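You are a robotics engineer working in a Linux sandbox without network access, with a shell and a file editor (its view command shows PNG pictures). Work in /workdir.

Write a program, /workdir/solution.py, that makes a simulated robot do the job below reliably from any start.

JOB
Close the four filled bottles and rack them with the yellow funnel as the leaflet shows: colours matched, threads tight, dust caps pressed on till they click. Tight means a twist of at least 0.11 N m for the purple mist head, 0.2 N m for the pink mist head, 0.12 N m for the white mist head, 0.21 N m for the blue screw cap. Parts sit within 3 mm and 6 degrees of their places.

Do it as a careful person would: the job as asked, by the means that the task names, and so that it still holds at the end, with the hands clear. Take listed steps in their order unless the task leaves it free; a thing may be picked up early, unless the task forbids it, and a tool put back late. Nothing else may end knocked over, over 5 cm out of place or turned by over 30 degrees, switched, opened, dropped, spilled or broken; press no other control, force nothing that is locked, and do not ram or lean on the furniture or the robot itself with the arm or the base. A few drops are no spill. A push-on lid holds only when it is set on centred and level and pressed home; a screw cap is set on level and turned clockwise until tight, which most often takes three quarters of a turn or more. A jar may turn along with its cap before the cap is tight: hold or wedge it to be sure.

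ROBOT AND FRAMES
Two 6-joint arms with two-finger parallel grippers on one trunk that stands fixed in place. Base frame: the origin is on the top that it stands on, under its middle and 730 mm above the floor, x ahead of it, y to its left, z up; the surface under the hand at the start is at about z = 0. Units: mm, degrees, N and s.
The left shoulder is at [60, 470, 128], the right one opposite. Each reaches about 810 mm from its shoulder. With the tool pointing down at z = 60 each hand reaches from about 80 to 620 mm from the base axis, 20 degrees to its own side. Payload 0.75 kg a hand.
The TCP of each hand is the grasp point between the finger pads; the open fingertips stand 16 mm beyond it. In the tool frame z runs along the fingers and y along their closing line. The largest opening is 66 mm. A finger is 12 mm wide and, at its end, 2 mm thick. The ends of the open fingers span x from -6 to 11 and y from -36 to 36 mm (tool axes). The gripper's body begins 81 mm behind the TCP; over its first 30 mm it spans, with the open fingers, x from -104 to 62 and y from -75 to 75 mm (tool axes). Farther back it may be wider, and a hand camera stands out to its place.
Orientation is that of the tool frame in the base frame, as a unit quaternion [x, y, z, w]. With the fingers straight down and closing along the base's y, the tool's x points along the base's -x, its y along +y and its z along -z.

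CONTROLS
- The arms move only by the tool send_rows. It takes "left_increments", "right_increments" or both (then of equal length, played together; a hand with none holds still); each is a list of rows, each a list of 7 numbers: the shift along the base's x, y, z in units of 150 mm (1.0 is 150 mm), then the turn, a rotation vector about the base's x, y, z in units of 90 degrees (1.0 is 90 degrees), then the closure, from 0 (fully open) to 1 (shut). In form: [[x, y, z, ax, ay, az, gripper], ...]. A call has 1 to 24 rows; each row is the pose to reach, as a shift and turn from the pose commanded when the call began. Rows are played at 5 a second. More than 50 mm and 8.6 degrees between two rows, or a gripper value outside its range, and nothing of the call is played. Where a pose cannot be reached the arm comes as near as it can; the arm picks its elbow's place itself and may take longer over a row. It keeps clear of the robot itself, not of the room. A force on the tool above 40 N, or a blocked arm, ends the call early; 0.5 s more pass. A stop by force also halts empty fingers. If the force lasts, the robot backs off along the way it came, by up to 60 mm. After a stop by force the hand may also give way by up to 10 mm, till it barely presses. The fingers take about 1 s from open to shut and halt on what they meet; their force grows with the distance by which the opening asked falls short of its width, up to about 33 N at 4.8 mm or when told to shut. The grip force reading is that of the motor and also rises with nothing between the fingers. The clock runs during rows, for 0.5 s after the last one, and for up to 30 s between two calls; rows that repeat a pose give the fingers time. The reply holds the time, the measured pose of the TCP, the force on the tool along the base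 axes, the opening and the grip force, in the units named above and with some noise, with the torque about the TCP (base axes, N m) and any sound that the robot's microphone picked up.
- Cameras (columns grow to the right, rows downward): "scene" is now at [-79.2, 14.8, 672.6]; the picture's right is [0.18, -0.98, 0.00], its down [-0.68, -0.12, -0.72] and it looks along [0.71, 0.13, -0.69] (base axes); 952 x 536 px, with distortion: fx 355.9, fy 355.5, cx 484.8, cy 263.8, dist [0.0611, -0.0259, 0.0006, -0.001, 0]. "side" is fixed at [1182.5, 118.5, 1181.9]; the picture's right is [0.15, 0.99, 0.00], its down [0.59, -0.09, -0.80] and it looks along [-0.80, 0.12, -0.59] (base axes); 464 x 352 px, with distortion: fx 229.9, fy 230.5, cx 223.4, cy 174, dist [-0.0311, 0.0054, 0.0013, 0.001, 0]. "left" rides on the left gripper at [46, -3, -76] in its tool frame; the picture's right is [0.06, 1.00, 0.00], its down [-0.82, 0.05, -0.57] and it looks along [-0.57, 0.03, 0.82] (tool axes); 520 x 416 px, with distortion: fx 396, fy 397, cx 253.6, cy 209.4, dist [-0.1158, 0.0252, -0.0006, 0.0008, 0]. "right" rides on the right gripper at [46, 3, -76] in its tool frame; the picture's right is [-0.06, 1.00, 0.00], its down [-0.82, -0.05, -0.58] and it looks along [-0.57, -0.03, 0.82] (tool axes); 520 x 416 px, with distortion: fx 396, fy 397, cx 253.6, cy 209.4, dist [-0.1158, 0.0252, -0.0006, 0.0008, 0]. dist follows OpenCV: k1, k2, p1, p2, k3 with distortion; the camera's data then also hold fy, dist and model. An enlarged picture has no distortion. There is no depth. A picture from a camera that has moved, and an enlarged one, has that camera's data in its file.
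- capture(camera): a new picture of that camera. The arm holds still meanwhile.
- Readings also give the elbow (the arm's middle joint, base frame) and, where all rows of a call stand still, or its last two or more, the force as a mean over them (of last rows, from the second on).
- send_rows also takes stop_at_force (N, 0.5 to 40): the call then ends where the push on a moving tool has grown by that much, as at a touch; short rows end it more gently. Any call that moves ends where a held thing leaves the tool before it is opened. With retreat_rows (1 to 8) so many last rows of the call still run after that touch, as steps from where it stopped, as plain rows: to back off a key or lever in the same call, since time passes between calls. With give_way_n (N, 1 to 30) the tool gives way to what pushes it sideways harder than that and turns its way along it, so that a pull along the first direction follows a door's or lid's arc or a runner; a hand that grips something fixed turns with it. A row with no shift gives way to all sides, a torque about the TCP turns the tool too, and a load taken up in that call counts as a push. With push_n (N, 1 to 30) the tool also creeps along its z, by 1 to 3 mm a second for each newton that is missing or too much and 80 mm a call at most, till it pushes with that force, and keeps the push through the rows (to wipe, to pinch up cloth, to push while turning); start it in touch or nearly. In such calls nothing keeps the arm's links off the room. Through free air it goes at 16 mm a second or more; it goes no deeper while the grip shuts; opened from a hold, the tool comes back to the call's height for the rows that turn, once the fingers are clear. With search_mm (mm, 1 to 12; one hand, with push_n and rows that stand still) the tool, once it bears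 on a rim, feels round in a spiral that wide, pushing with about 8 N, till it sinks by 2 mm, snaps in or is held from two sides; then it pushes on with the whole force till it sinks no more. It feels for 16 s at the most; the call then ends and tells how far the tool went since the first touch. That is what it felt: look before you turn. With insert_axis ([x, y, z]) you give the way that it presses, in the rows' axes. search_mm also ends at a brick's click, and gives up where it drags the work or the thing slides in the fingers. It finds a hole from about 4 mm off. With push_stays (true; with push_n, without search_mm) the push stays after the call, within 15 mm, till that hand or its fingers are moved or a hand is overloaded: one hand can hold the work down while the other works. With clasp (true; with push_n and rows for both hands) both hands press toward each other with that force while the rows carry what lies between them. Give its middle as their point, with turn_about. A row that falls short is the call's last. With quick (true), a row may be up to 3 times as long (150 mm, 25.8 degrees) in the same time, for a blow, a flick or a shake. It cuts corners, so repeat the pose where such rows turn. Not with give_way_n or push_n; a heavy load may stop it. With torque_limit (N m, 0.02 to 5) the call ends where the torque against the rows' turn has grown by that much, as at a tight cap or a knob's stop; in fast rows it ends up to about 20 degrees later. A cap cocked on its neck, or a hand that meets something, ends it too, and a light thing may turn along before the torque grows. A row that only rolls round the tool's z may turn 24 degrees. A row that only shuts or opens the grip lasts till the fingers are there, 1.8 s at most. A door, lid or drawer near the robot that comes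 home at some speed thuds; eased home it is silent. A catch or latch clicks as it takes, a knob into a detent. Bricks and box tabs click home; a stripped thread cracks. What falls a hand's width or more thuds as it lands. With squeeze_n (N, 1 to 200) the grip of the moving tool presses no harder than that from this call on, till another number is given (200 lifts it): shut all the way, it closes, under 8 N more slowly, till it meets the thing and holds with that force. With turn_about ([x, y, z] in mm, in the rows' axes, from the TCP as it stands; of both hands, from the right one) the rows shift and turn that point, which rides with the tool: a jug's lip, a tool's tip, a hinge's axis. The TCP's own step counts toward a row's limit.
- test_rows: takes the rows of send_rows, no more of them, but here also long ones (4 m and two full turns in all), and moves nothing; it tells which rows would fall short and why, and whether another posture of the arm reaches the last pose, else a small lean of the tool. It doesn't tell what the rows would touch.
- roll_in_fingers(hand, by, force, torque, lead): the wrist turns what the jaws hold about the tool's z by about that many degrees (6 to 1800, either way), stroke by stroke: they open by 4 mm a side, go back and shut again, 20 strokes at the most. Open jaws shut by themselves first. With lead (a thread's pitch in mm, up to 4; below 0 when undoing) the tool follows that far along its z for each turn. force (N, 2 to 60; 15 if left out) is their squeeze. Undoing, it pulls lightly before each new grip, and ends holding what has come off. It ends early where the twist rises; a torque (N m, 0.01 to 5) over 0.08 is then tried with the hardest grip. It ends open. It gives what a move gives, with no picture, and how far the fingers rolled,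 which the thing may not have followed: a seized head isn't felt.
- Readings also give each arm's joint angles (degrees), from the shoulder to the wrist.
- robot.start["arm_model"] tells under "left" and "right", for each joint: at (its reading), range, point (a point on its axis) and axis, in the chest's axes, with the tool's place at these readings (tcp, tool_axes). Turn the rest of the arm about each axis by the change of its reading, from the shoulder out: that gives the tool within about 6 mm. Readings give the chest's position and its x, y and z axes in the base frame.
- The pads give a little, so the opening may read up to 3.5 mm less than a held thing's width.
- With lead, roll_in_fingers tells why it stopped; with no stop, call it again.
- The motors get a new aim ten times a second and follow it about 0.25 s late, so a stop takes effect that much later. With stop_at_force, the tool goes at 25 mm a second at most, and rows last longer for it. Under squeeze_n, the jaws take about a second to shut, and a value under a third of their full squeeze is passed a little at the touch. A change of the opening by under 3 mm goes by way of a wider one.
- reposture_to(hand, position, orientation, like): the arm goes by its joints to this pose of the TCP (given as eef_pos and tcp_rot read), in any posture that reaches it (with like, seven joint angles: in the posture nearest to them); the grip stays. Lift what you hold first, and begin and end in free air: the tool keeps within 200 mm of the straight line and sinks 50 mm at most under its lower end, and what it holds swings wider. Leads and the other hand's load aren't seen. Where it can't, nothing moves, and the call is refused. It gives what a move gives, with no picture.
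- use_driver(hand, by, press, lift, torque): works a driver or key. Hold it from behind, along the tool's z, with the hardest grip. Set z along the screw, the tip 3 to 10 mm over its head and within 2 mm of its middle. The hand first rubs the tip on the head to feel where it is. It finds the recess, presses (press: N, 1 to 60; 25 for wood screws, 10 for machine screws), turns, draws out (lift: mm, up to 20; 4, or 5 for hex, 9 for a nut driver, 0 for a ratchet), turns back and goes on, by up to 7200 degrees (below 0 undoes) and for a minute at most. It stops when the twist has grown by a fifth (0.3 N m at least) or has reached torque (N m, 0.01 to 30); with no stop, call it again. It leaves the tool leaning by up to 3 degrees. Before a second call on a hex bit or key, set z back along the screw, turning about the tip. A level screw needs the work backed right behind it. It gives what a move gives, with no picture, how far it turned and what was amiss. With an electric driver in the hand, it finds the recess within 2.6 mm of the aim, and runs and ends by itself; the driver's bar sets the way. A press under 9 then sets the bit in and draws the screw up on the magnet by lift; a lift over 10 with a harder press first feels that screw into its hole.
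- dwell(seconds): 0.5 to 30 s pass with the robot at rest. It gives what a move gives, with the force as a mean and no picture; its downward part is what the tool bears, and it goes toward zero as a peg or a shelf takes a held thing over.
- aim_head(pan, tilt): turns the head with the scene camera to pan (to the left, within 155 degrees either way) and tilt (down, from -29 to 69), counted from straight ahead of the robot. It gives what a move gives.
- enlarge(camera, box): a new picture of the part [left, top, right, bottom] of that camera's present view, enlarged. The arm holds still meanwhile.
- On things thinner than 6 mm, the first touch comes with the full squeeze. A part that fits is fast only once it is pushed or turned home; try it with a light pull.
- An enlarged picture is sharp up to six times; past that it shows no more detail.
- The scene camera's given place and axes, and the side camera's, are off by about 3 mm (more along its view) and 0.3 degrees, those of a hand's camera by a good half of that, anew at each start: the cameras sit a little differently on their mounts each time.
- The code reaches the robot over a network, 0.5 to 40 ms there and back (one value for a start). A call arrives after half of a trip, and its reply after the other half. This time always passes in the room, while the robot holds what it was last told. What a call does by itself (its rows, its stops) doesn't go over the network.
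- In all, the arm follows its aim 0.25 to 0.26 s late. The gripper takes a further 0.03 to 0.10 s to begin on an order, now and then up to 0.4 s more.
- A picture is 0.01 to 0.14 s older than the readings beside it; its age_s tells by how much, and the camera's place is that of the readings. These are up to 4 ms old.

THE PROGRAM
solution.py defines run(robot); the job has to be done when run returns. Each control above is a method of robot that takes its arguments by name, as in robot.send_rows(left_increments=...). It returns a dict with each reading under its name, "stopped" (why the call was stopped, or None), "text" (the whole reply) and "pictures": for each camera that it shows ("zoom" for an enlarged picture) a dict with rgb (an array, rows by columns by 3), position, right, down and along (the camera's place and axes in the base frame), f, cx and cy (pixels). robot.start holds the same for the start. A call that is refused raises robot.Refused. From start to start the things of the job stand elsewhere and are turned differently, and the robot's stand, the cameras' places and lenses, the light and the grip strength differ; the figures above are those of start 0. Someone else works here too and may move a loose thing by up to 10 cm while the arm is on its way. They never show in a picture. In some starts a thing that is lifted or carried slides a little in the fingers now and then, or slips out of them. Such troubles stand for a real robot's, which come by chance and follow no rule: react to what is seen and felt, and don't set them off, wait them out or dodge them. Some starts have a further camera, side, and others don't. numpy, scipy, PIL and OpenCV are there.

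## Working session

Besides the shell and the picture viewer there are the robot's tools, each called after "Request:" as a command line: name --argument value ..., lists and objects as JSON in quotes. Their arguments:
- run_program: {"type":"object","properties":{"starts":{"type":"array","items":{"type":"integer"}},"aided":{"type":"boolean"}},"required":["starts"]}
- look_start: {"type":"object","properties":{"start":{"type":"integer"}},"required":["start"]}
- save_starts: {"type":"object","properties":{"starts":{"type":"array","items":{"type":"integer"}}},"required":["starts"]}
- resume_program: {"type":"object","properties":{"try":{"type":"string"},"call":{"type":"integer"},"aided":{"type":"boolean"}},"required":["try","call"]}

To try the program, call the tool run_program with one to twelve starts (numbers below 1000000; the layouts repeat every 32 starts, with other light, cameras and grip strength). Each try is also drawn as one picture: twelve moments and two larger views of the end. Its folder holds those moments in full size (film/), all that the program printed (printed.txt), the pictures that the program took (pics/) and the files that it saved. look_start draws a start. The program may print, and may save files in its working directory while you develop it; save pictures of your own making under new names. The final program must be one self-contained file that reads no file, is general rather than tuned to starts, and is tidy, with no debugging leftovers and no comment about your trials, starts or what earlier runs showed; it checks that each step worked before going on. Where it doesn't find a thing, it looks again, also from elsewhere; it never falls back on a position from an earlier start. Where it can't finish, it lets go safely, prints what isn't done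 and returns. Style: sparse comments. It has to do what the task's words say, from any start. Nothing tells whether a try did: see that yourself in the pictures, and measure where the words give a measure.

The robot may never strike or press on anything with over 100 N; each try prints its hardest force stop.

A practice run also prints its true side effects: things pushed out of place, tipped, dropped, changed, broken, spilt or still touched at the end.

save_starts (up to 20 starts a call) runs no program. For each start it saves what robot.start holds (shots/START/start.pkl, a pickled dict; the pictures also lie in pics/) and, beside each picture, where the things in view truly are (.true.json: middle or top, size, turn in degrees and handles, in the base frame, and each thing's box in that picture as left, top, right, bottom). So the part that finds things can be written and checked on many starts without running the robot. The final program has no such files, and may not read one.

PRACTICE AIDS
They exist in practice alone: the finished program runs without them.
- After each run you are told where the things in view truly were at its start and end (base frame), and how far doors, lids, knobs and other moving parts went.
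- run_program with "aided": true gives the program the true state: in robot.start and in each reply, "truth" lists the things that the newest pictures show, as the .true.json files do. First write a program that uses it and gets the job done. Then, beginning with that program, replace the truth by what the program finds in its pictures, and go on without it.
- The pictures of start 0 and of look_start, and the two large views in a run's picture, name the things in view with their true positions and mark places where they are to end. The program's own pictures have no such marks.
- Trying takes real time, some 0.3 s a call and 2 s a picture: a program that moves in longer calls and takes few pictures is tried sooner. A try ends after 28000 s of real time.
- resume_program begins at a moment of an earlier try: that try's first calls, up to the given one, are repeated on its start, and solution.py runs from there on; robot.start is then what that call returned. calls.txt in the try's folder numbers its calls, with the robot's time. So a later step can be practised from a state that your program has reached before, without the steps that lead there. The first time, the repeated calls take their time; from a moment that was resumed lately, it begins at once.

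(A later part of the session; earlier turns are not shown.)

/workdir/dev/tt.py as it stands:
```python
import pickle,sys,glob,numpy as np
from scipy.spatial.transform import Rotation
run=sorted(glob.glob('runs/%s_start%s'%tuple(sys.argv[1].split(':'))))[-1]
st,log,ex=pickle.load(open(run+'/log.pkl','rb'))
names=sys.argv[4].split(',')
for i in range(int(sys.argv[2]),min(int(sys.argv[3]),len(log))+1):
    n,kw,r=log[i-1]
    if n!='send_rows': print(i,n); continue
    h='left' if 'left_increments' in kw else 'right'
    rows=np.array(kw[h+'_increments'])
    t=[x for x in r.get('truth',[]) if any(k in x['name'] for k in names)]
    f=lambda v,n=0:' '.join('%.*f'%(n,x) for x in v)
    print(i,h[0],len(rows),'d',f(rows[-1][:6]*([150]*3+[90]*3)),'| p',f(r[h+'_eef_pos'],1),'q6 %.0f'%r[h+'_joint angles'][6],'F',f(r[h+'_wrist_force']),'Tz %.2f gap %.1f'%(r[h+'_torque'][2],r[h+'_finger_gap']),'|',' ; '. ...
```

Request:
run_program --starts '[192,194,195,205,207,208,209,212]' --aided true

```text
start 192: the program ran to its end; ended at 877 s after 684 calls; force stops 0; side effects: none; picture: runs/029_start192/film.png
truly, at the start (base frame, mm): yellow funnel middle [339.0, -322.0, 30.0], turned -82.0 degrees; purple-banded bottle middle [496.0, 78.0, 46.0], turned -45.0 degrees; pink-banded bottle middle [502.0, -121.0, 46.0], turned -4.0 degrees; white-banded bottle middle [331.0, 82.0, 55.0], turned -112.0 degrees; refill bottle middle [242.0, 213.0, 70.0], turned -116.0 degrees; purple mist head middle [405.0, -145.0, 74.0], turned -90.0 degrees; purple dust cap middle [475.0, 10.0, 11.0], turned -102.0 degrees; pink mist head middle [405.0, -200.0, 74.0], turned -90.0 degrees; pink dust cap middle [478.0, -177.0, 11.0], turned 31.0 degrees; white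 mist head middle [405.0, -90.0, 74.0], turned -90.0 degrees; white dust cap middle [359.0, -77.0, 19.0], turned 100.0 degrees; blue screw cap middle [388.0, 14.0, 16.0], turned -16.0 degrees; purple spray button middle [339.0, -423.0, 107.0], slid to -0.0 (shut 0.0, open 5.0); flip lid of the solution bottle middle [444.0, -439.0, 163.0], turned to -0.0 degrees (shut 0.0, open 150.0); teal cap middle [444.0, -439.0, 153.0], turned 160.0 degrees; pink spray button middle [282.0, -432.0, 107.0], slid to -0.0 (shut 0.0, open 5.0)
truly, at the end (base frame, mm): yellow funnel middle [339.0, -322.0, 30.0], turned -82.0 degrees; purple-banded bottle middle [496.0, 78.0, 46.0], turned -45.0 degrees; pink-banded bottle middle [214.0, -103.0, 54.0], turned -12.0 degrees; white-banded bottle middle [331.0, 82.0, 55.0], turned -112.0 degrees; refill bottle middle [242.0, 213.0, 70.0], turned -116.0 degrees; purple mist head middle [405.0, -145.0, 74.0], turned -90.0 degrees; purple dust cap middle [475.0, 10.0, 11.0], turned -102.0 degrees; pink mist head middle [214.0, -103.0, 69.0], turned 83.0 degrees; white mist head middle [405.0, -90.0, 74.0], turned -90.0 degrees; white dust cap middle [359.0, -77.0, 19.0], turned 100.0 degrees; blue screw cap middle [388.0, 14.0, 16.0], turned -16.0 degrees; pink spray button middle [282.0, -432.0, 107.0], slid to -0.0 (shut 0.0, open 5.0); flip lid of the solution bottle middle [444.0, -439.0, 163.0], turned to -0.0 degrees (shut 0.0, open 150.0); purple spray button middle [339.0, -423.0, 107.0], slid to -0.0 (shut 0.0, open 5.0); green spray button middle [330.0, 420.0, 109.0], slid to -0.0 (shut 0.0, open 5.0); teal cap middle [444.0, -439.0, 153.0], turned 160.0 degrees
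truly, parts that move: purple spray button slides from 0 (shut) to 5 (open) mm: -0 at the start, -0 to -0 on the way, -0 at the end; flip lid of the solution bottle turns from 0 (shut) to 150 (open) degrees: -0 at the start, -0 to -0 on the way, -0 at the end; pink spray button slides from 0 (shut) to 5 (open) mm: -0 at the start, -0 to -0 on the way, -0 at the end; green spray button slides from 0 (shut) to 5 (open) mm: -0 at the start, -0 to -0 on the way, -0 at the end; blue spray button slides from 0 (shut) to 5 (open) mm: -0 at the start, -0 to -0 on the way, -0 at the end; white spray button slides from 0 (shut) to 5 (open) mm: -0 at the start, -0 to -0 on the way, -0 at the end

start 194: the program ran to its end; ended at 900 s after 714 calls; force stops 0; side effects: none; picture: runs/029_start194/film.png
truly, at the start (base frame, mm): yellow funnel middle [283.0, -353.0, 38.0], turned -178.0 degrees; purple-banded bottle middle [488.0, -19.0, 46.0], turned -117.0 degrees; pink-banded bottle middle [369.0, -93.0, 54.0], turned 172.0 degrees; white-banded bottle middle [229.0, 190.0, 47.0], turned 5.0 degrees; refill bottle middle [409.0, -16.0, 78.0], turned 176.0 degrees; purple mist head middle [392.0, -204.0, 74.0], turned -89.0 degrees; purple dust cap middle [285.0, -118.0, 19.0], turned 140.0 degrees; pink mist head middle [393.0, -259.0, 74.0], turned -89.0 degrees; pink dust cap middle [501.0, -164.0, 11.0], turned -37.0 degrees; white mist head middle [391.0, -149.0, 74.0], turned -89.0 degrees; white dust cap middle [463.0, -225.0, 11.0], turned 8.0 degrees; blue screw cap middle [351.0, 23.0, 16.0], turned -111.0 degrees; green spray button middle [330.0, 370.0, 109.0], slid to -0.0 (shut 0.0, open 5.0); green spray head middle [330.0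, 370.0, 77.0], turned -120.0 degrees; lab beaker middle [480.0, 520.0, 48.0], turned -160.0 degrees; green-topped spray bottle middle [330.0, 370.0, 47.0], turned -120.0 degrees
truly, at the end (base frame, mm): yellow funnel middle [283.0, -353.0, 38.0], turned -178.0 degrees; purple-banded bottle middle [488.0, -19.0, 46.0], turned -117.0 degrees; pink-banded bottle middle [369.0, -93.0, 54.0], turned 172.0 degrees; white-banded bottle middle [229.0, 190.0, 47.0], turned 5.0 degrees; refill bottle middle [218.0, -21.0, 78.0], turned 42.0 degrees; purple mist head middle [392.0, -204.0, 74.0], turned -89.0 degrees; purple dust cap middle [285.0, -118.0, 19.0], turned 140.0 degrees; pink mist head middle [393.0, -259.0, 74.0], turned -89.0 degrees; white mist head middle [391.0, -149.0, 74.0], turned -89.0 degrees; blue screw cap middle [218.0, -21.0, 143.0], turned -35.0 degrees; pink spray button middle [282.0, -482.0, 107.0], slid to -0.0 (shut 0.0, open 5.0); purple spray button middle [339.0, -473.0, 107.0], slid to -0.0 (shut 0.0, open 5.0); flip lid of the solution bottle middle [444.0, -489.0, 163.0], turned to -0.0 degrees (shut 0.0, open 150.0); white spray button middle [212.0, -455.0, 109.0], slid to -0.0 (shut 0.0, open 5.0); teal cap middle [444.0, -489.0, 153.0], turned 160.0 degrees; pink spray head middle [282.0, -482.0, 75.0], turned -140.0 degrees
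truly, parts that move: green spray button slides from 0 (shut) to 5 (open) mm: -0 at the start, -0 to -0 on the way, -0 at the end; blue spray button slides from 0 (shut) to 5 (open) mm: -0 at the start, -0 to -0 on the way, -0 at the end; pink spray button slides from 0 (shut) to 5 (open) mm: -0 at the start, -0 to -0 on the way, -0 at the end; purple spray button slides from 0 (shut) to 5 (open) mm: -0 at the start, -0 to -0 on the way, -0 at the end; flip lid of the solution bottle turns from 0 (shut) to 150 (open) degrees: -0 at the start, -0 to -0 on the way, -0 at the end; white spray button slides from 0 (shut) to 5 (open) mm: -0 at the start, -0 to -0 on the way, -0 at the end

start 195: the program ran to its end; ended at 917 s after 718 calls; force stops 0; side effects: none; picture: runs/029_start195/film.png
truly, at the start (base frame, mm): yellow funnel middle [486.0, -174.0, 30.0], turned 18.0 degrees; purple-banded bottle middle [475.0, -317.0, 46.0], turned -161.0 degrees; pink-banded bottle middle [498.0, 18.0, 46.0], turned -100.0 degrees; white-banded bottle middle [309.0, -183.0, 55.0], turned 165.0 degrees; refill bottle middle [391.0, 60.0, 78.0], turned 103.0 degrees; purple mist head middle [405.0, -145.0, 74.0], turned -90.0 degrees; purple dust cap middle [393.0, -26.0, 19.0], turned 51.0 degrees; pink mist head middle [405.0, -200.0, 74.0], turned -90.0 degrees; pink dust cap middle [495.0, -109.0, 11.0], turned -85.0 degrees; white mist head middle [405.0, -90.0, 74.0], turned -90.0 degrees; white dust cap middle [278.0, -66.0, 11.0], turned 95.0 degrees; blue screw cap middle [239.0, 184.0, 8.0], turned -62.0 degrees; purple spray button middle [339.0, -423.0, 107.0], slid to -0.0 (shut 0.0, open 5.0); flip lid of the solution bottle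 middle [444.0, -439.0, 163.0], turned to -0.0 degrees (shut 0.0, open 150.0); pink spray button middle [282.0, -432.0, 107.0], slid to -0.0 (shut 0.0, open 5.0); teal cap middle [444.0, -439.0, 153.0], turned 160.0 degrees
truly, at the end (base frame, mm): yellow funnel middle [486.0, -174.0, 30.0], turned 18.0 degrees; purple-banded bottle middle [475.0, -317.0, 46.0], turned -161.0 degrees; pink-banded bottle middle [498.0, 18.0, 46.0], turned -100.0 degrees; white-banded bottle middle [309.0, -183.0, 55.0], turned 165.0 degrees; refill bottle middle [215.0, 34.0, 78.0], turned 69.0 degrees; purple mist head middle [405.0, -145.0, 74.0], turned -90.0 degrees; purple dust cap middle [393.0, -26.0, 19.0], turned 51.0 degrees; pink mist head middle [405.0, -200.0, 74.0], turned -90.0 degrees; white mist head middle [405.0, -90.0, 74.0], turned -90.0 degrees; white dust cap middle [278.0, -66.0, 11.0], turned 95.0 degrees; blue screw cap middle [215.0, 34.0, 143.0], turned 171.0 degrees; green spray button middle [330.0, 420.0, 109.0], slid to -0.0 (shut 0.0, open 5.0); pink spray button middle [282.0, -432.0, 107.0], slid to -0.0 (shut 0.0, open 5.0); flip lid of the solution bottle middle [444.0, -439.0, 163.0], turned to -0.0 degrees (shut 0.0, open 150.0); purple spray button middle [339.0, -423.0, 107.0], slid to -0.0 (shut 0.0, open 5.0); blue spray button middle [220.0, 400.0, 107.0], slid to -0.0 (shut 0.0, open 5.0)
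truly, parts that move: purple spray button slides from 0 (shut) to 5 (open) mm: -0 at the start, -0 to -0 on the way, -0 at the end; flip lid of the solution bottle turns from 0 (shut) to 150 (open) degrees: -0 at the start, -0 to -0 on the way, -0 at the end; pink spray button slides from 0 (shut) to 5 (open) mm: -0 at the start, -0 to -0 on the way, -0 at the end; blue spray button slides from 0 (shut) to 5 (open) mm: -0 at the start, -0 to -0 on the way, -0 at the end; green spray button slides from 0 (shut) to 5 (open) mm: -0 at the start, -0 to -0 on the way, -0 at the end; white spray button slides from 0 (shut) to 5 (open) mm: -0 at the start, -0 to -0 on the way, -0 at the end
the refill bottle does not go onto its seat

start 205: the program ran to its end; ended at 844 s after 667 calls; force stops 0; side effects: none; picture: runs/029_start205/film.png
truly, at the start (base frame, mm): yellow funnel middle [307.0, -285.0, 38.0], turned -90.0 degrees; purple-banded bottle middle [352.0, -30.0, 54.0], turned -73.0 degrees; pink-banded bottle middle [216.0, 89.0, 46.0], turned -18.0 degrees; white-banded bottle middle [482.0, 69.0, 47.0], turned 54.0 degrees; refill bottle middle [468.0, -214.0, 70.0], turned 73.0 degrees; purple mist head middle [405.0, -195.0, 74.0], turned -90.0 degrees; purple dust cap middle [370.0, -198.0, 19.0], turned 93.0 degrees; pink mist head middle [405.0, -250.0, 74.0], turned -90.0 degrees; pink dust cap middle [382.0, -418.0, 11.0], turned -49.0 degrees; white mist head middle [405.0, -140.0, 74.0], turned -90.0 degrees; white dust cap middle [492.0, -46.0, 11.0], turned 153.0 degrees; blue screw cap middle [307.0, 115.0, 8.0], turned -72.0 degrees; white spray button middle [212.0, -455.0, 109.0], slid to -0.0 (shut 0.0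, open 5.0); purple spray button middle [339.0, -473.0, 107.0], slid to -0.0 (shut 0.0, open 5.0); pink spray button middle [282.0, -482.0, 107.0], slid to -0.0 (shut 0.0, open 5.0); white spray head middle [212.0, -455.0, 77.0], turned 70.0 degrees
truly, at the end (base frame, mm): yellow funnel middle [307.0, -285.0, 38.0], turned -90.0 degrees; purple-banded bottle middle [352.0, -30.0, 54.0], turned -73.0 degrees; pink-banded bottle middle [214.0, -151.0, 54.0], turned -92.0 degrees; white-banded bottle middle [482.0, 69.0, 47.0], turned 54.0 degrees; refill bottle middle [468.0, -214.0, 70.0], turned 73.0 degrees; purple mist head middle [405.0, -195.0, 74.0], turned -90.0 degrees; pink mist head middle [214.0, -151.0, 69.0], turned 88.0 degrees; pink dust cap middle [382.0, -418.0, 11.0], turned -49.0 degrees; white mist head middle [405.0, -140.0, 74.0], turned -90.0 degrees; white dust cap middle [492.0, -46.0, 11.0], turned 153.0 degrees; blue screw cap middle [307.0, 115.0, 8.0], turned -72.0 degrees; pink spray button middle [282.0, -482.0, 107.0], slid to -0.0 (shut 0.0, open 5.0); purple spray button middle [339.0, -473.0, 107.0], slid to -0.0 (shut 0.0, open 5.0); flip lid of the solution bottle middle [444.0, -489.0, 163.0], turned to -0.0 degrees (shut 0.0, open 150.0); white spray button middle [212.0, -455.0, 109.0], slid to -0.0 (shut 0.0, open 5.0); teal cap middle [444.0, -489.0, 153.0], turned 160.0 degrees
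truly, parts that move: white spray button slides from 0 (shut) to 5 (open) mm: -0 at the start, -0 to -0 on the way, -0 at the end; purple spray button slides from 0 (shut) to 5 (open) mm: -0 at the start, -0 to -0 on the way, -0 at the end; pink spray button slides from 0 (shut) to 5 (open) mm: -0 at the start, -0 to -0 on the way, -0 at the end; green spray button slides from 0 (shut) to 5 (open) mm: -0 at the start, -0 to -0 on the way, -0 at the end; flip lid of the solution bottle turns from 0 (shut) to 150 (open) degrees: -0 at the start, -0 to -0 on the way, -0 at the end; blue spray button slides from 0 (shut) to 5 (open) mm: -0 at the start, -0 to -0 on the way, -0 at the end

start 207: the program ran to its end; ended at 879 s after 675 calls; force stops 0; side effects: none; picture: runs/029_start207/film.png
truly, at the start (base frame, mm): yellow funnel middle [488.0, -45.0, 30.0], turned 24.0 degrees; purple-banded bottle middle [471.0, -213.0, 46.0], turned -56.0 degrees; pink-banded bottle middle [436.0, -299.0, 54.0], turned 113.0 degrees; white-banded bottle middle [293.0, -184.0, 55.0], turned 144.0 degrees; refill bottle middle [389.0, -5.0, 78.0], turned -7.0 degrees; purple mist head middle [405.0, -195.0, 74.0], turned -90.0 degrees; purple dust cap middle [379.0, -358.0, 19.0], turned -179.0 degrees; pink mist head middle [405.0, -250.0, 74.0], turned -90.0 degrees; pink dust cap middle [304.0, 12.0, 19.0], turned -62.0 degrees; white mist head middle [405.0, -140.0, 74.0], turned -90.0 degrees; white dust cap middle [256.0, 120.0, 11.0], turned 128.0 degrees; blue screw cap middle [515.0, 29.0, 8.0], turned -58.0 degrees; pink spray button middle [282.0, -481.0, 107.0], slid to -0.0 (shut 0.0, open 5.0); purple spray button middle [339.0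, -473.0, 107.0], slid to -0.0 (shut 0.0, open 5.0); white spray button middle [213.0, -455.0, 109.0], slid to -0.0 (shut 0.0, open 5.0); green spray button middle [330.0, 370.0, 109.0], slid to -0.0 (shut 0.0, open 5.0)
truly, at the end (base frame, mm): yellow funnel middle [488.0, -45.0, 30.0], turned 24.0 degrees; purple-banded bottle middle [471.0, -213.0, 46.0], turned -56.0 degrees; pink-banded bottle middle [436.0, -299.0, 54.0], turned 113.0 degrees; white-banded bottle middle [293.0, -184.0, 55.0], turned 144.0 degrees; refill bottle middle [213.0, -21.0, 78.0], turned 52.0 degrees; purple mist head middle [405.0, -195.0, 74.0], turned -90.0 degrees; purple dust cap middle [379.0, -358.0, 19.0], turned -179.0 degrees; pink mist head middle [405.0, -250.0, 74.0], turned -90.0 degrees; pink dust cap middle [304.0, 12.0, 19.0], turned -62.0 degrees; white mist head middle [405.0, -140.0, 74.0], turned -90.0 degrees; white dust cap middle [256.0, 120.0, 11.0], turned 128.0 degrees; blue screw cap middle [213.0, -21.0, 143.0], turned -109.0 degrees; pink spray button middle [282.0, -481.0, 107.0], slid to -0.0 (shut 0.0, open 5.0); white spray button middle [213.0, -455.0, 109.0], slid to -0.0 (shut 0.0, open 5.0); purple spray button middle [339.0, -473.0, 107.0], slid to -0.0 (shut 0.0, open 5.0); pink spray head middle [282.0, -481.0, 75.0], turned -140.0 degrees
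truly, parts that move: pink spray button slides from 0 (shut) to 5 (open) mm: -0 at the start, -0 to -0 on the way, -0 at the end; purple spray button slides from 0 (shut) to 5 (open) mm: -0 at the start, -0 to -0 on the way, -0 at the end; white spray button slides from 0 (shut) to 5 (open) mm: -0 at the start, -0 to -0 on the way, -0 at the end; green spray button slides from 0 (shut) to 5 (open) mm: -0 at the start, -0 to -0 on the way, -0 at the end; flip lid of the solution bottle turns from 0 (shut) to 150 (open) degrees: -0 at the start, -0 to -0 on the way, -0 at the end; blue spray button slides from 0 (shut) to 5 (open) mm: -0 at the start, -0 to -0 on the way, -0 at the end

start 208: the program ran to its end; ended at 509 s after 385 calls; force stops 0; side effects: none; picture: runs/029_start208/film.png
truly, at the start (base frame, mm): yellow funnel middle [380.0, -446.0, 30.0], turned 57.0 degrees; purple-banded bottle middle [495.0, -215.0, 46.0], turned -89.0 degrees; pink-banded bottle middle [496.0, -160.0, 46.0], turned 108.0 degrees; white-banded bottle middle [239.0, 17.0, 47.0], turned -121.0 degrees; refill bottle middle [337.0, -15.0, 78.0], turned -109.0 degrees; purple mist head middle [405.0, -245.0, 74.0], turned -90.0 degrees; pink mist head middle [405.0, -300.0, 74.0], turned -90.0 degrees; pink dust cap middle [353.0, -173.0, 19.0], turned 54.0 degrees; white mist head middle [405.0, -190.0, 74.0], turned -90.0 degrees; white dust cap middle [368.0, -358.0, 19.0], turned -12.0 degrees; blue screw cap middle [260.0, 112.0, 8.0], turned -129.0 degrees; lab beaker middle [480.0, 470.0, 48.0], turned -160.0 degrees; green spray button middle [330.0, 320.0, 109.0], slid to -0.0 (shut 0.0, open 5.0); green spray head middle [330.0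, 320.0, 77.0], turned -120.0 degrees; green-topped spray bottle middle [330.0, 320.0, 47.0], turned -120.0 degrees; dip tube of the green head middle [329.0, 316.0, 26.0], turned to -0.1 degrees (shut -32.0, open 32.0)
truly, at the end (base frame, mm): yellow funnel middle [380.0, -446.0, 30.0], turned 57.0 degrees; purple-banded bottle middle [495.0, -215.0, 46.0], turned -89.0 degrees; pink-banded bottle middle [213.0, -202.0, 54.0], turned -33.0 degrees; white-banded bottle middle [239.0, 17.0, 47.0], turned -121.0 degrees; refill bottle middle [337.0, -15.0, 78.0], turned -109.0 degrees; purple mist head middle [405.0, -245.0, 74.0], turned -90.0 degrees; purple dust cap middle [419.0, -25.0, 19.0], turned 170.0 degrees; pink mist head middle [213.0, -202.0, 69.0], turned -40.0 degrees; pink dust cap middle [353.0, -173.0, 19.0], turned 54.0 degrees; white mist head middle [405.0, -190.0, 74.0], turned -90.0 degrees; white dust cap middle [368.0, -358.0, 19.0], turned -12.0 degrees; blue screw cap middle [260.0, 112.0, 8.0], turned -129.0 degrees; pink spray button middle [282.0, -532.0, 107.0], slid to -0.0 (shut 0.0, open 5.0); purple spray button middle [339.0, -523.0, 107.0], slid to -0.0 (shut 0.0, open 5.0); flip lid of the solution bottle middle [444.0, -539.0, 163.0], turned to -0.0 degrees (shut 0.0, open 150.0); white spray button middle [212.0, -505.0, 109.0], slid to -0.0 (shut 0.0, open 5.0)
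truly, parts that move: green spray button slides from 0 (shut) to 5 (open) mm: -0 at the start, -0 to -0 on the way, -0 at the end; dip tube of the green head turns from -32 (shut) to 32 (open) degrees: -0.1 at the start, -0.1 to -0.1 on the way, -0.1 at the end; white spray button slides from 0 (shut) to 5 (open) mm: -0 at the start, -0 to -0 on the way, -0 at the end; pink spray button slides from 0 (shut) to 5 (open) mm: -0 at the start, -0 to -0 on the way, -0 at the end; purple spray button slides from 0 (shut) to 5 (open) mm: -0 at the start, -0 to -0 on the way, -0 at the end; flip lid of the solution bottle turns from 0 (shut) to 150 (open) degrees: -0 at the start, -0 to -0 on the way, -0 at the end; dip tube of the white head turns from -32 (shut) to 32 (open) degrees: -0.1 at the start, -0.1 to -0.1 on the way, -0.1 at the end

start 209: the program ran to its end; ended at 892 s after 717 calls; force stops 0; side effects: none; picture: runs/029_start209/film.png
truly, at the start (base frame, mm): yellow funnel middle [341.0, -301.0, 38.0], turned -167.0 degrees; purple-banded bottle middle [313.0, 67.0, 54.0], turned 177.0 degrees; pink-banded bottle middle [520.0, -113.0, 46.0], turned 173.0 degrees; white-banded bottle middle [242.0, 161.0, 47.0], turned 124.0 degrees; refill bottle middle [517.0, 15.0, 70.0], turned -53.0 degrees; purple mist head middle [405.0, -145.0, 74.0], turned -90.0 degrees; purple dust cap middle [520.0, -213.0, 11.0], turned -89.0 degrees; pink mist head middle [405.0, -200.0, 74.0], turned -90.0 degrees; pink dust cap middle [280.0, -212.0, 11.0], turned -75.0 degrees; white mist head middle [405.0, -90.0, 74.0], turned -90.0 degrees; white dust cap middle [353.0, -10.0, 19.0], turned -95.0 degrees; blue screw cap middle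 [365.0, -244.0, 16.0], turned 178.0 degrees; purple spray button middle [339.0, -423.0, 107.0], slid to -0.0 (shut 0.0, open 5.0); flip lid of the solution bottle middle [444.0, -439.0, 163.0], turned to -0.0 degrees (shut 0.0, open 150.0); teal cap middle [444.0, -439.0, 153.0], turned 160.0 degrees; pink spray button middle [282.0, -432.0, 107.0], slid to -0.0 (shut 0.0, open 5.0)
truly, at the end (base frame, mm): yellow funnel middle [341.0, -301.0, 38.0], turned -167.0 degrees; purple-banded bottle middle [313.0, 67.0, 54.0], turned 177.0 degrees; pink-banded bottle middle [215.0, -102.0, 54.0], turned -158.0 degrees; white-banded bottle middle [242.0, 161.0, 47.0], turned 124.0 degrees; refill bottle middle [517.0, 15.0, 70.0], turned -53.0 degrees; purple mist head middle [405.0, -145.0, 74.0], turned -90.0 degrees; pink mist head middle [215.0, -101.0, 69.0], turned 92.0 degrees; pink dust cap middle [280.0, -212.0, 11.0], turned -75.0 degrees; white mist head middle [405.0, -90.0, 74.0], turned -90.0 degrees; white dust cap middle [353.0, -10.0, 19.0], turned -95.0 degrees; blue screw cap middle [365.0, -244.0, 16.0], turned 178.0 degrees; pink spray button middle [282.0, -432.0, 107.0], slid to -0.0 (shut 0.0, open 5.0); flip lid of the solution bottle middle [444.0, -439.0, 163.0], turned to -0.0 degrees (shut 0.0, open 150.0); purple spray button middle [339.0, -423.0, 107.0], slid to -0.0 (shut 0.0, open 5.0); green spray button middle [330.0, 420.0, 109.0], slid to -0.0 (shut 0.0, open 5.0); teal cap middle [444.0, -439.0, 153.0], turned 160.0 degrees
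truly, parts that move: purple spray button slides from 0 (shut) to 5 (open) mm: -0 at the start, -0 to -0 on the way, -0 at the end; flip lid of the solution bottle turns from 0 (shut) to 150 (open) degrees: -0 at the start, -0 to -0 on the way, -0 at the end; pink spray button slides from 0 (shut) to 5 (open) mm: -0 at the start, -0 to -0 on the way, -0 at the end; green spray button slides from 0 (shut) to 5 (open) mm: -0 at the start, -0 to -0 on the way, -0 at the end; white spray button slides from 0 (shut) to 5 (open) mm: -0 at the start, -0 to -0 on the way, -0 at the end; blue spray button slides from 0 (shut) to 5 (open) mm: -0 at the start, -0 to -0 on the way, -0 at the end

start 212: the program ran to its end; ended at 893 s after 709 calls; force stops 0; side effects: none; picture: runs/029_start212/film.png
truly, at the start (base frame, mm): yellow funnel middle [498.0, -164.0, 30.0], turned -30.0 degrees; purple-banded bottle middle [507.0, -278.0, 46.0], turned 173.0 degrees; pink-banded bottle middle [287.0, 187.0, 46.0], turned 107.0 degrees; white-banded bottle middle [407.0, -75.0, 55.0], turned -111.0 degrees; refill bottle middle [517.0, -46.0, 70.0], turned 13.0 degrees; purple mist head middle [405.0, -195.0, 74.0], turned -90.0 degrees; purple dust cap middle [319.0, -116.0, 19.0], turned 73.0 degrees; pink mist head middle [405.0, -250.0, 74.0], turned -90.0 degrees; pink dust cap middle [509.0, -323.0, 11.0], turned 87.0 degrees; white mist head middle [405.0, -140.0, 74.0], turned -90.0 degrees; blue screw cap middle [161.0, 109.0, 8.0], turned 44.0 degrees; flip lid of the solution bottle middle [444.0, -489.0, 163.0], turned to -0.0 degrees (shut 0.0, open 150.0); teal cap middle [444.0, -489.0, 153.0], turned 160.0 degrees; purple spray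 button middle [339.0, -473.0, 107.0], slid to -0.0 (shut 0.0, open 5.0); purple spray head middle [339.0, -473.0, 75.0], turned -30.0 degrees; green spray button middle [330.0, 370.0, 109.0], slid to -0.0 (shut 0.0, open 5.0)
truly, at the end (base frame, mm): yellow funnel middle [498.0, -164.0, 30.0], turned -30.0 degrees; purple-banded bottle middle [507.0, -278.0, 46.0], turned 173.0 degrees; pink-banded bottle middle [213.0, -152.0, 54.0], turned -42.0 degrees; white-banded bottle middle [407.0, -75.0, 55.0], turned -111.0 degrees; refill bottle middle [517.0, -46.0, 70.0], turned 13.0 degrees; purple mist head middle [405.0, -195.0, 74.0], turned -90.0 degrees; purple dust cap middle [319.0, -116.0, 19.0], turned 73.0 degrees; pink mist head middle [213.0, -152.0, 69.0], turned 72.0 degrees; pink dust cap middle [509.0, -323.0, 11.0], turned 87.0 degrees; white mist head middle [405.0, -140.0, 74.0], turned -90.0 degrees; white dust cap middle [291.0, 44.0, 19.0], turned -27.0 degrees; blue screw cap middle [161.0, 109.0, 8.0], turned 44.0 degrees; pink spray button middle [282.0, -482.0, 107.0], slid to -0.0 (shut 0.0, open 5.0); flip lid of the solution bottle middle [444.0, -489.0, 163.0], turned to -0.0 degrees (shut 0.0, open 150.0); purple spray button middle [339.0, -473.0, 107.0], slid to -0.0 (shut 0.0, open 5.0); white spray button middle [212.0, -455.0, 109.0], slid to -0.0 (shut 0.0, open 5.0)
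truly, parts that move: flip lid of the solution bottle turns from 0 (shut) to 150 (open) degrees: -0 at the start, -0 to -0 on the way, -0 at the end; purple spray button slides from 0 (shut) to 5 (open) mm: -0 at the start, -0 to -0 on the way, -0 at the end; green spray button slides from 0 (shut) to 5 (open) mm: -0 at the start, -0 to -0 on the way, -0 at the end; pink spray button slides from 0 (shut) to 5 (open) mm: -0 at the start, -0 to -0 on the way, -0 at the end; white spray button slides from 0 (shut) to 5 (open) mm: -0 at the start, -0 to -0 on the way, -0 at the end; blue spray button slides from 0 (shut) to 5 (open) mm: -0 at the start, -0 to -0 on the way, -0 at the end; dip tube of the green head turns from -32 (shut) to 32 (open) degrees: -0.1 at the start, -0.1 to -0.1 on the way, -0.1 at the end
```

```bash
cd /workdir; for r in runs/029_*; do echo "$r free $(grep -c 'CYCLE.*free' $r/out.txt) cling $(grep -c CLING $r/out.txt)"; grep -h "CLING\|TRY\|EXC\|RECOVER" $r/out.txt | cut -c1-210; done
```

```text
runs/029_start192 free 67 cling 1
316|440 CYCLE pink CLING seen [-3.1 7.1] [-4.2 8.8] [-1 -4 2] t5 y86 F[-1 -4 -4]
319|446   TRY A side 1.0 FREED [0 0 1] t0 y86 F[-0 -1 -2] > [0 0 1] t0 y86 F[1 3 0] > [0 0 1] t0 y86 F[-1 0 -0] [0 0 1] t0 y86 F[-1 0 -0]
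runs/029_start194 free 58 cling 4
186|281 CYCLE blue CLING seen [0.1 9.9] [-0.5 8.0] [5 8 1] t5 y136 F[-1 4 -3]
189|287   TRY A side 1.0 FREED [2 -2 -0] t0 y136 F[-0 2 -2] > [2 -2 -0] t0 y136 F[0 -2 1] > [2 -2 -0] t0 y136 F[-1 2 -3] [2 -2 -0] t0 y136 F[-1 2 -3]
268|377 CYCLE blue CLING seen [0.0 -6.6] [-0.1 -8.3] [-5 -2 2] t3 y-104 F[0 -0 -2]
271|383   TRY A side -1.0 FREED [2 -2 -0] t0 y-104 F[3 -10 4] > [2 -2 -0] t0 y-104 F[-0 1 -2] > [2 -2 -0] t0 y-104 F[1 -1 -1] [2 -2 -0] t0 y-104 F[1 -1 -1]
516|661 CYCLE blue CLING seen [-7.4 8.0] [-4.0 7.5] [11 -1 7] t4 y19 F[-3 8 -5]
519|668   TRY A side 1.0 FREED [2 -2 -0] t0 y15 F[0 -0 -2] > [2 -2 -0] t0 y15 F[2 -6 1] > [2 -2 -0] t0 y15 F[-3 5 -2] [2 -2 -0] t0 y15 F[-3 5 -2]
645|811 CYCLE blue CLING seen [11.2 1.7] [6.3 6.7] [33 -19 4] t13 y-67 F[-4 6 -2]
648|817   TRY A side 1.0 still [4 -17 1] t6 y-66 F[2 -3 1] > [4 -18 1] t6 y-66 F[-3 7 -4] > [3 -12 1] t3 y-69 F[-2 5 -2] [3 -12 1] t3 y-69 F[-2 5 -2]
651|824   TRY A30 side 1.0 FREED [7 -5 -0] t0 y-70 F[3 -6 0] > [7 -5 -0] t0 y-69 F[-2 3 -3] > [6 -5 -0] t0 y-69 F[-0 2 -1] [6 -5 -0] t0 y-69 F[-0 2 -1]
runs/029_start195 free 53 cling 3
114|189 RECOVER the refill bottle does not go onto its seat
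335|465 CYCLE blue CLING seen [-2.9 -5.7] [-1.2 -8.3] [-5 -4 1] t3 y-36 F[-1 6 -4]
338|472   TRY A side -1.0 FREED [1 0 -1] t0 y-34 F[0 -0 -2] > [1 0 -1] t0 y-34 F[-1 4 -4] > [1 0 -1] t0 y-34 F[-0 -4 1] [1 0 -1] t0 y-34 F[-0 -4 1]
357|493 CYCLE blue CLING seen [-1.0 -8.4] [-1.0 -7.7] [-8 -3 0] t4 y-91 F[0 -1 -1]
360|499   TRY A side -1.0 FREED [-0 0 -1] t0 y-91 F[1 -3 2] > [-0 0 -1] t0 y-91 F[1 -5 0] > [-0 0 -1] t0 y-91 F[3 -5 2] [-0 0 -1] t0 y-91 F[3 -5 2]
521|690 CYCLE blue CLING seen [-0.4 -6.5] [-1.4 -8.2] [-2 -7 0] t3 y-18 F[-2 8 -3]
524|696   TRY A side -1.0 FREED [-0 0 -1] t0 y-18 F[2 -4 2] > [-0 0 -1] t0 y-18 F[1 -9 2] > [-0 0 -1] t0 y-19 F[1 -4 2] [-0 0 -1] t0 y-19 F[1 -4 2]
runs/029_start205 free 66 cling 1
351|470 CYCLE pink CLING seen [-1.7 8.5] [-1.6 9.1] [-2 5 2] t5 y-128 F[2 1 -0]
354|476   TRY A side 1.0 FREED [0 1 0] t0 y-127 F[0 1 -1] > [0 1 0] t0 y-127 F[-0 1 -1] > [0 1 0] t0 y-127 F[1 3 -0] [0 1 0] t0 y-127 F[1 3 -0]
runs/029_start207 free 50 cling 7
200|300 CYCLE blue CLING seen [2.4 5.2] [3.2 7.8] [-7 -1 3] t4 y135 F[0 -0 0]
203|306   TRY A side 1.0 FREED [1 -6 -1] t0 y135 F[-0 -2 -1] > [1 -6 -1] t0 y135 F[-0 1 -2] > [1 -6 -1] t0 y135 F[1 -1 0] [1 -6 -1] t0 y135 F[1 -1 0]
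221|326 CYCLE blue CLING seen [-7.0 6.3] [-1.9 7.4] [11 -8 6] t4 y27 F[-0 1 -2]
224|332   TRY A side 1.0 FREED [1 -6 -1] t0 y27 F[4 -9 4] > [1 -6 -1] t0 y27 F[3 -7 2] > [1 -6 -1] t0 y27 F[3 -9 3] [1 -6 -1] t0 y27 F[3 -9 3]
262|376 CYCLE blue CLING seen [4.6 -11.3] [-0.3 -5.5] [4 -16 7] t4 y-89 F[3 -9 1]
263|379   TRY A side -1.0 FREED the left hand cannot move straight there [2 -7 -1] t0 y-89 F[-5 10 -6]
274|391 CYCLE blue CLING seen [0.3 -6.0] [-0.7 -12.7] [-8 -8 0] t5 y-89 F[-1 4 -2]
277|397   TRY A side -1.0 FREED [2 -7 -1] t0 y-89 F[2 -4 1] > [2 -7 -1] t0 y-89 F[1 0 -1] > [2 -7 -1] t0 y-89 F[1 -6 0] [2 -7 -1] t0 y-89 F[1 -6 0]
377|513 CYCLE blue CLING seen [-10.1 10.4] [-8.7 8.1] [8 -9 5] t4 y-95 F[-0 2 -2]
380|519   TRY A side 1.0 FREED [0 -6 -1] t0 y-93 F[-6 12 -5] > [0 -6 -1] t0 y-93 F[-5 11 -5] > [0 -6 -1] t0 y-93 F[-2 8 -5] [0 -6 -1] t0 y-93 F[-2 8 -5]
470|628 CYCLE blue CLING seen [-10.4 8.3] [-5.1 8.0] [10 -7 3] t5 y87 F[0 1 -3]
473|634   TRY A side 1.0 FREED [-1 -5 -1] t0 y85 F[2 -4 1] > [-1 -5 -1] t0 y85 F[-4 6 -3] > [-1 -5 -1] t0 y85 F[3 -11 3] [-1 -5 -1] t0 y85 F[3 -11 3]
656|854 CYCLE blue CLING seen [1.7 -10.5] [0.1 -8.9] [-10 -3 0] t4 y50 F[2 -3 2]
659|860   TRY A side -1.0 FREED [-2 -5 -1] t0 y51 F[0 -8 1] > [-2 -5 -1] t0 y51 F[1 -8 3] > [-2 -5 -1] t0 y51 F[-1 4 -2] [-2 -5 -1] t0 y51 F[-1 4 -2]
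runs/029_start208 free 33 cling 1
204|294 CYCLE pink CLING seen [-1.0 -7.2] [-0.5 -7.8] [1 -4 1] t5 y-9 F[1 2 -2]
207|300   TRY A side -1.0 FREED [0 0 0] t0 y-9 F[2 3 2] > [0 0 0] t0 y-9 F[1 2 -0] > [0 0 0] t0 y-9 F[-2 -2 -3] [0 0 0] t0 y-9 F[-2 -2 -3]
runs/029_start209 free 71 cling 0
runs/029_start212 free 68 cling 0
```

```bash
cd /workdir; ./py dev/tt.py 029:194 625 653 "blue screw,refill,rack" | cut -c1-230; sed -n 3,60p runs/029_start195/out.txt | cut -c1-200
```

```text
625 l 4 d 0 0 0 3 3 71 | p 215.1 -18.4 157.4 q6 -3 F 1 -4 -0 Tz -0.02 gap 40.5 | ref 216 -19 78 t0 y9.0 ; blu 216 -19 143 t0 y-68.0 ; bot 211 -143 16 t0 y-91.0 
626 l 3 d -0 -0 -3 1 0 -1 | p 214.7 -17.5 157.6 q6 -3 F 1 -3 1 Tz 0.02 gap 40.5 | ref 216 -19 78 t0 y9.0 ; blu 216 -19 143 t0 y-68.0 ; bot 211 -143 16 t0 y-91.0 
627 l 3 d -1 3 -1 1 0 -0 | p 213.8 -15.0 157.6 q6 -3 F 1 -3 1 Tz -0.01 gap 40.5 | ref 216 -19 78 t0 y9.0 ; blu 216 -19 143 t0 y-68.0 ; bot 211 -143 16 t0 y-91.0 
628 l 1 d 0 0 0 0 0 0 | p 213.2 -14.8 157.9 q6 -3 F 0 1 -0 Tz -0.02 gap 23.8 | ref 216 -19 78 t0 y9.0 ; blu 216 -19 143 t0 y-68.0 ; bot 211 -143 16 t0 y-91.0 
629 l 3 d -0 3 -17 2 1 -0 | p 212.9 -14.7 157.6 q6 -3 F 3 -8 14 Tz 0.04 gap 23.8 | ref 216 -19 78 t0 y9.0 ; blu 216 -19 143 t0 y-68.0 ; bot 211 -143 16 t0 y-91.0 
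630 l 3 d 4 -22 1 5 -0 -1 | p 217.2 -33.0 150.3 q6 -2 F -5 18 0 Tz 0.02 gap 24.4 | ref 216 -22 79 t4 y8.0 ; blu 216 -26 144 t4 y-69.0 ; bot 211 -143 16 t0 y-91.0 
631 l 8 d 0 0 0 -3 7 -59 | p 217.8 -34.1 151.1 q6 -61 F 1 -4 8 Tz 0.15 gap 23.5 | ref 220 -23 80 t6 y-50.0 ; blu 224 -29 144 t6 y-128.0 ; bot 211 -143 16 t0 y-91.0 
632 l 6 d -1 16 11 -9 -1 2 | p 216.3 -18.5 152.2 q6 -62 F 4 -12 8 Tz 0.03 gap 23.5 | ref 220 -16 79 t4 y-50.0 ; blu 224 -13 144 t4 y-127.0 ; bot 211 -143 16 t0 y-91.0 
633 l 3 d 1 -5 10 -2 -1 0 | p 216.1 -20.7 157.4 q6 -62 F -3 8 -4 Tz 0.00 gap 23.5 | ref 221 -18 84 t3 y-50.0 ; blu 223 -16 149 t3 y-128.0 ; bot 212 -144 16 t0 y-91.0 
634 l 1 d 0 0 0 0 0 0 | p 217.1 -22.6 158.9 q6 -62 F -0 -1 -1 Tz -0.02 gap 40.5 | ref 218 -20 78 t0 y-52.0 ; blu 218 -20 143 t0 y-129.0 ; bot 212 -144 16 t0 y-91.0 
635 capture
636 l 6 d 0 0 0 7 7 112 | p 217.2 -22.4 170.2 q6 52 F -5 14 -4 Tz 0.01 gap 40.5 | ref 218 -20 78 t0 y-52.0 ; blu 218 -20 143 t0 y-129.0 ; bot 212 -144 16 t0 y-91.0 
637 l 3 d -2 3 5 3 -0 -0 | p 215.4 -18.6 175.9 q6 52 F -5 13 -4 Tz -0.03 gap 40.5 | ref 218 -20 78 t0 y-52.0 ; blu 218 -20 143 t0 y-129.0 ; bot 212 -144 16 t0 y-91.0 
638 l 3 d -6 17 -35 7 5 -0 | p 208.1 -4.0 152.7 q6 52 F -4 10 6 Tz -0.02 gap 40.9 | ref 218 -19 78 t0 y-52.0 ; blu 218 -19 143 t0 y-130.0 ; bot 212 -144 16 t0 y-91.0 
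639 l 1 d 0 0 0 0 0 0 | p 205.9 -5.1 153.0 q6 52 F -2 -1 12 Tz 0.01 gap 18.8 | ref 219 -15 79 t4 y-50.0 ; blu 219 -11 144 t4 y-127.0 ; bot 212 -144 16 t0 y-91.0 
640 l 3 d -3 -1 -3 0 0 -0 | p 205.5 -5.2 152.9 q6 52 F -4 9 9 Tz 0.04 gap 18.7 | ref 219 -15 79 t4 y-50.0 ; blu 219 -11 144 t4 y-127.0 ; bot 212 -144 16 t0 y-91.0 
641 l 5 d 0 -0 0 -7 8 -59 | p 207.2 -4.0 144.3 q6 8 F -3 7 -4 Tz -0.02 gap 0.0 | ref 220 -24 79 t4 y-65.0 ; blu 222 -28 144 t4 y-142.0 ; bot 212 -144 16 t0 y-91.0 STOP
642 l 6 d 5 -9 -4 -8 -2 1 | p 208.8 -11.7 140.5 q6 7 F -1 -3 6 Tz -0.04 gap 0.0 | ref 226 -29 82 t10 y-66.0 ; blu 232 -38 146 t10 y-143.0 ; bot 214 -145 18 t3 y-91.0 
643 l 3 d -2 -2 6 -1 -0 -0 | p 207.7 -12.5 142.2 q6 7 F -2 4 0 Tz -0.01 gap 0.0 | ref 225 -29 82 t9 y-66.0 ; blu 231 -38 146 t9 y-143.0 ; bot 214 -145 18 t3 y-91.0 
644 l 1 d 0 0 0 0 0 0 | p 207.6 -12.9 142.9 q6 7 F -4 6 -2 Tz 0.07 gap 41.2 | ref 234 -27 84 t13 y-67.0 ; blu 247 -34 147 t13 y-143.0 ; bot 215 -146 21 t8 y-91.0 
645 capture
646 l 6 d 1 -1 8 -5 9 0 | p 212.2 -14.7 150.4 q6 3 F 2 -3 1 Tz -0.06 gap 41.2 | ref 219 -26 80 t6 y-66.0 ; blu 218 -32 144 t6 y-144.0 ; bot 213 -146 16 t0 y-91.0 
647 l 6 d 3 1 5 -5 9 0 | p 216.3 -13.8 154.6 q6 -2 F -3 7 -4 Tz 0.01 gap 41.2 | ref 219 -26 80 t6 y-66.0 ; blu 218 -33 144 t6 y-144.0 ; bot 213 -146 16 t0 y-91.0 
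648 l 9 d -6 -1 -10 10 -17 -0 | p 208.9 -15.8 149.7 q6 7 F -2 5 -2 Tz 0.02 gap 41.2 | ref 219 -24 79 t3 y-69.0 ; blu 217 -27 144 t3 y-146.0 ; bot 213 -146 16 t0 y-91.0 
649 l 8 d 5 -2 14 -9 13 0 | p 216.0 -18.1 158.4 q6 0 F 3 -6 0 Tz 0.04 gap 41.2 | ref 221 -20 78 t0 y-70.0 ; blu 221 -20 143 t0 y-147.0 ; bot 213 -146 16 t0 y-91.0 
650 l 8 d 6 2 6 -7 13 -0 | p 221.2 -15.3 165.4 q6 -7 F -2 3 -3 Tz 0.09 gap 41.2 | ref 221 -20 78 t0 y-69.0 ; blu 221 -20 143 t0 y-147.0 ; bot 213 -146 16 t0 y-91.0 
651 l 12 d -10 -3 -14 14 -26 0 | p 210.3 -19.2 154.4 q6 7 F -0 2 -1 Tz -0.02 gap 41.2 | ref 220 -20 78 t0 y-69.0 ; blu 220 -20 143 t0 y-147.0 ; bot 213 -146 16 t0 y-91.0 
652 capture
653 l 3 d 0 -0 0 -3 -3 -46 | p 210.1 -18.8 154.8 q6 -39 F -3 6 -3 Tz -0.02 gap 41.2 | ref 220 -20 78 t0 y-69.0 ; blu 220 -20 143 t0 y-147.0 ; bot 213 -146 16 t0 y-91.0 
25|41 PICK refill bottle [385 59 8] [0.0 0.0 1.0] left tilt 0 low 66.0 skew 0 cost 14 w152
29|80   fit v13 0.19*0.56 moved [-1.8 0.9 0.0] e[-1 -0 0] t0/0
37|92   shut gap 51.4 F[-2 3 0]
39|95   grip v14 0.08*0.58 gap 51.4 dmid [-0.6 0.7 -0.8] daxis 1.2 e[-1 -1 1] t1/1
43|98   grip v16 0.05*0.55 gap 51.4 dmid [-1.0 0.3 -0.3] daxis 0.5 e[-3 -0 1] t0/1
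49|107   lower from [-0.3 0.1 28.5] to [-2.0 -0.9 20.6] F [-1 3 1]
51|109   grip v17 0.03*0.53 gap 51.4 dmid [0.0 0.0 0.0] daxis 0.0 e[-3 0 0] t0/2
58|118   lower from [-0.1 -0.8 29.4] to [-1.4 -1.4 20.8] F [-4 7 7]
60|120   grip v18 0.03*0.58 gap 51.4 dmid [-0.4 -0.1 -0.3] daxis 0.7 e[-3 0 1] t1/2
67|130   lower from [-0.3 -1.1 26.3] to [-3.9 1.0 19.3] F [-1 -5 10]
69|132   grip v19 0.03*0.63 gap 51.4 dmid [0.3 -0.2 -0.5] daxis 0.3 e[-3 1 2] t0/3
76|141   lower from [0.5 -0.4 28.5] to [2.4 -1.8 24.4] F [0 -4 13]
78|143   grip v20 0.04*0.64 gap 51.4 dmid [0.0 -0.2 -0.2] daxis 0.2 e[-2 0 1] t0/3
81|148   lower from [0.2 -0.1 28.5] to [-3.1 -0.4 20.1] F [-2 -4 7]
83|150   grip v21 0.04*0.61 gap 51.4 dmid [0.6 -1.1 -0.9] daxis 0.8 e[-1 1 2] t1/3
88|157   lower from [0.3 -0.3 26.7] to [-2.6 1.7 21.0] F [-0 1 9]
90|159   grip v22 0.04*0.76 gap 51.4 dmid [0.4 0.4 -0.6] daxis 0.6 e[-1 1 3] t1/4
97|168   lower from [0.1 -0.9 29.4] to [-1.8 -0.7 24.3] F [-2 -2 15]
99|170   grip v23 0.23*0.62 gap 51.4 dmid [-0.5 -0.3 -0.1] daxis 0.3 e[-1 1 3] t0/5
106|179   lower from [0.1 -1.2 27.9] to [1.5 -3.0 25.3] F [0 0 9]
108|181   grip v24 0.35*0.71 gap 51.4 dmid [-0.6 -0.1 -0.4] daxis 1.1 e[-1 1 4] t1/6
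112|187   lower from [-0.1 -0.6 26.9] to [0.1 -0.6 25.4] F [-2 3 8]
114|189   grip v25 0.34*0.65 gap 51.3 dmid [0.0 -0.2 -0.1] daxis 0.2 e[-1 2 3] t0/7
114|189 RECOVER the refill bottle does not go onto its seat
119|193   grip v27 0.10*0.60 gap 51.3 dmid [0.0 -0.5 0.6] daxis 0.2 e[-1 1 3] t1/7
126|203   lower from [0.2 0.0 5.0] to [0.3 0.1 5.0] F [-1 3 4]
128|204   grip v28 0.08*0.64 gap 51.3 dmid [-0.1 0.1 0.3] daxis 0.2 e[-1 1 3] t1/6
131|208   lower from [1.2 0.6 3.3] to [2.7 0.2 2.1] F [-1 6 3]
133|212 PICK refill bottle [317 30 10] [0.0 0.0 1.0] left tilt 0 low 66.0 skew 0 cost 12 w583
136|218   fit v30 0.33*0.63 moved [1.2 -1.5 0.0] e[0 -1 2] t0/0
140|226   shut gap 53.0 F[1 1 1]
142|228   grip v31 0.27*0.76 gap 53.0 dmid [0.8 0.4 -0.5] daxis 0.7 e[1 -1 3] t1/1
146|231   grip v33 0.13*0.83 gap 53.0 dmid [-0.1 0.2 -0.2] daxis 0.2 e[0 1 3] t1/0
149|237   lower from [-0.5 -0.1 27.4] to [0.4 -1.0 11.9] F [-1 6 -4]
150|238   lower from [0.4 -1.0 11.9] to [0.5 -1.1 2.8] F [1 -1 3]
154|241   fit v35 0.26*0.61 moved [-1.2 -1.4 0.0] e[-1 -0 0] t0/0
154|241 DONE refill bottle [-1 -1 0] t0 y84
157|247   fit v36 0.60*0.76 moved [0.3 0.7 0.0] e[2 -0 0] t0/0
158|247  ends blue screw cap v37 keep [0.0 0.0 1.0] [0.01 0.00 0.06 1.00] e[2 -0 0] t0/0
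158|247 PICK blue screw cap [235 184 1] [0.0 0.0 1.0] left tilt 0 low 3.5 skew 0 cost 13 w677
161|253   fit v39 0.81*0.96 moved [0.0 -0.1 -0.1] e[2 -0 -0] t0/0
165|259   shut gap 24.3 F[-0 0 1]
167|262   grip v40 0.62*0.92 gap 24.3 dmid [-0.1 0.1 0.0] daxis 0.3 e[1 -0 1] t0/0
171|265   grip v42 0.54*1.00 gap 24.3 dmid [-0.1 0.1 0.2] daxis 0.3 e[-1 -0 -0] t0/0
171|265   host moved [-0.2 -0.3 0.0] e[0 1 0] t0/0
178|278   lower from [-0.6 -0.8 4.1] to [0.6 -1.2 2.0] F [1 -3 1]
178|278   HOOK blu 0 OK 7 (5.2 0.6 0.5 F-2 b0) (-4.7 0.2 0.9 F-2 b2) (-3.6 -0.6 -3.1 F-1 b1) (0.2 -1.4 -5.5 F1 b1) [1 -2 7] t1 y-73
182|284   shut gap 23.8 F[2 -6 3]
184|289    roll 164 z 156.8 lean 0.6 Tz 0.06 F[2 -6 14] 
186|292   stroke 329  [-1 -1 0] t0 y83 [-0 -1 0] t0 y-54
187|292   fit v43 0.52*0.94 moved [0.1 -0.1 -0.1] e[0 1 -1] t0/0
187|292 CYCLE blue free seen [0.1 0.0] [-2.2 -0.4] [-0 -1 0] t0 y83 F[0 -4 1]
193|301   shut gap 24.1 F[-1 3 -0]
195|304    roll -105 z 156.7 lean 0.6 Tz 0.02 F[1 -3 11] 
197|307    roll -50 z 158.0 lean 7.0 Tz -0.04 F[-3 8 0] STOP
199|310   stroke 444 TIGHT [-1 1 0] t0 y85 [-0 1 -1] t0 y-170
200|310   fit v44 0.79*0.94 moved [-0.3 1.1 -0.1] e[0 -0 0] t0/0
200|310 CYCLE blue free seen [0.7 0.9] [-0.8 -0.9] [-0 1 -1] t0 y85 F[-1 1 -2]
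```

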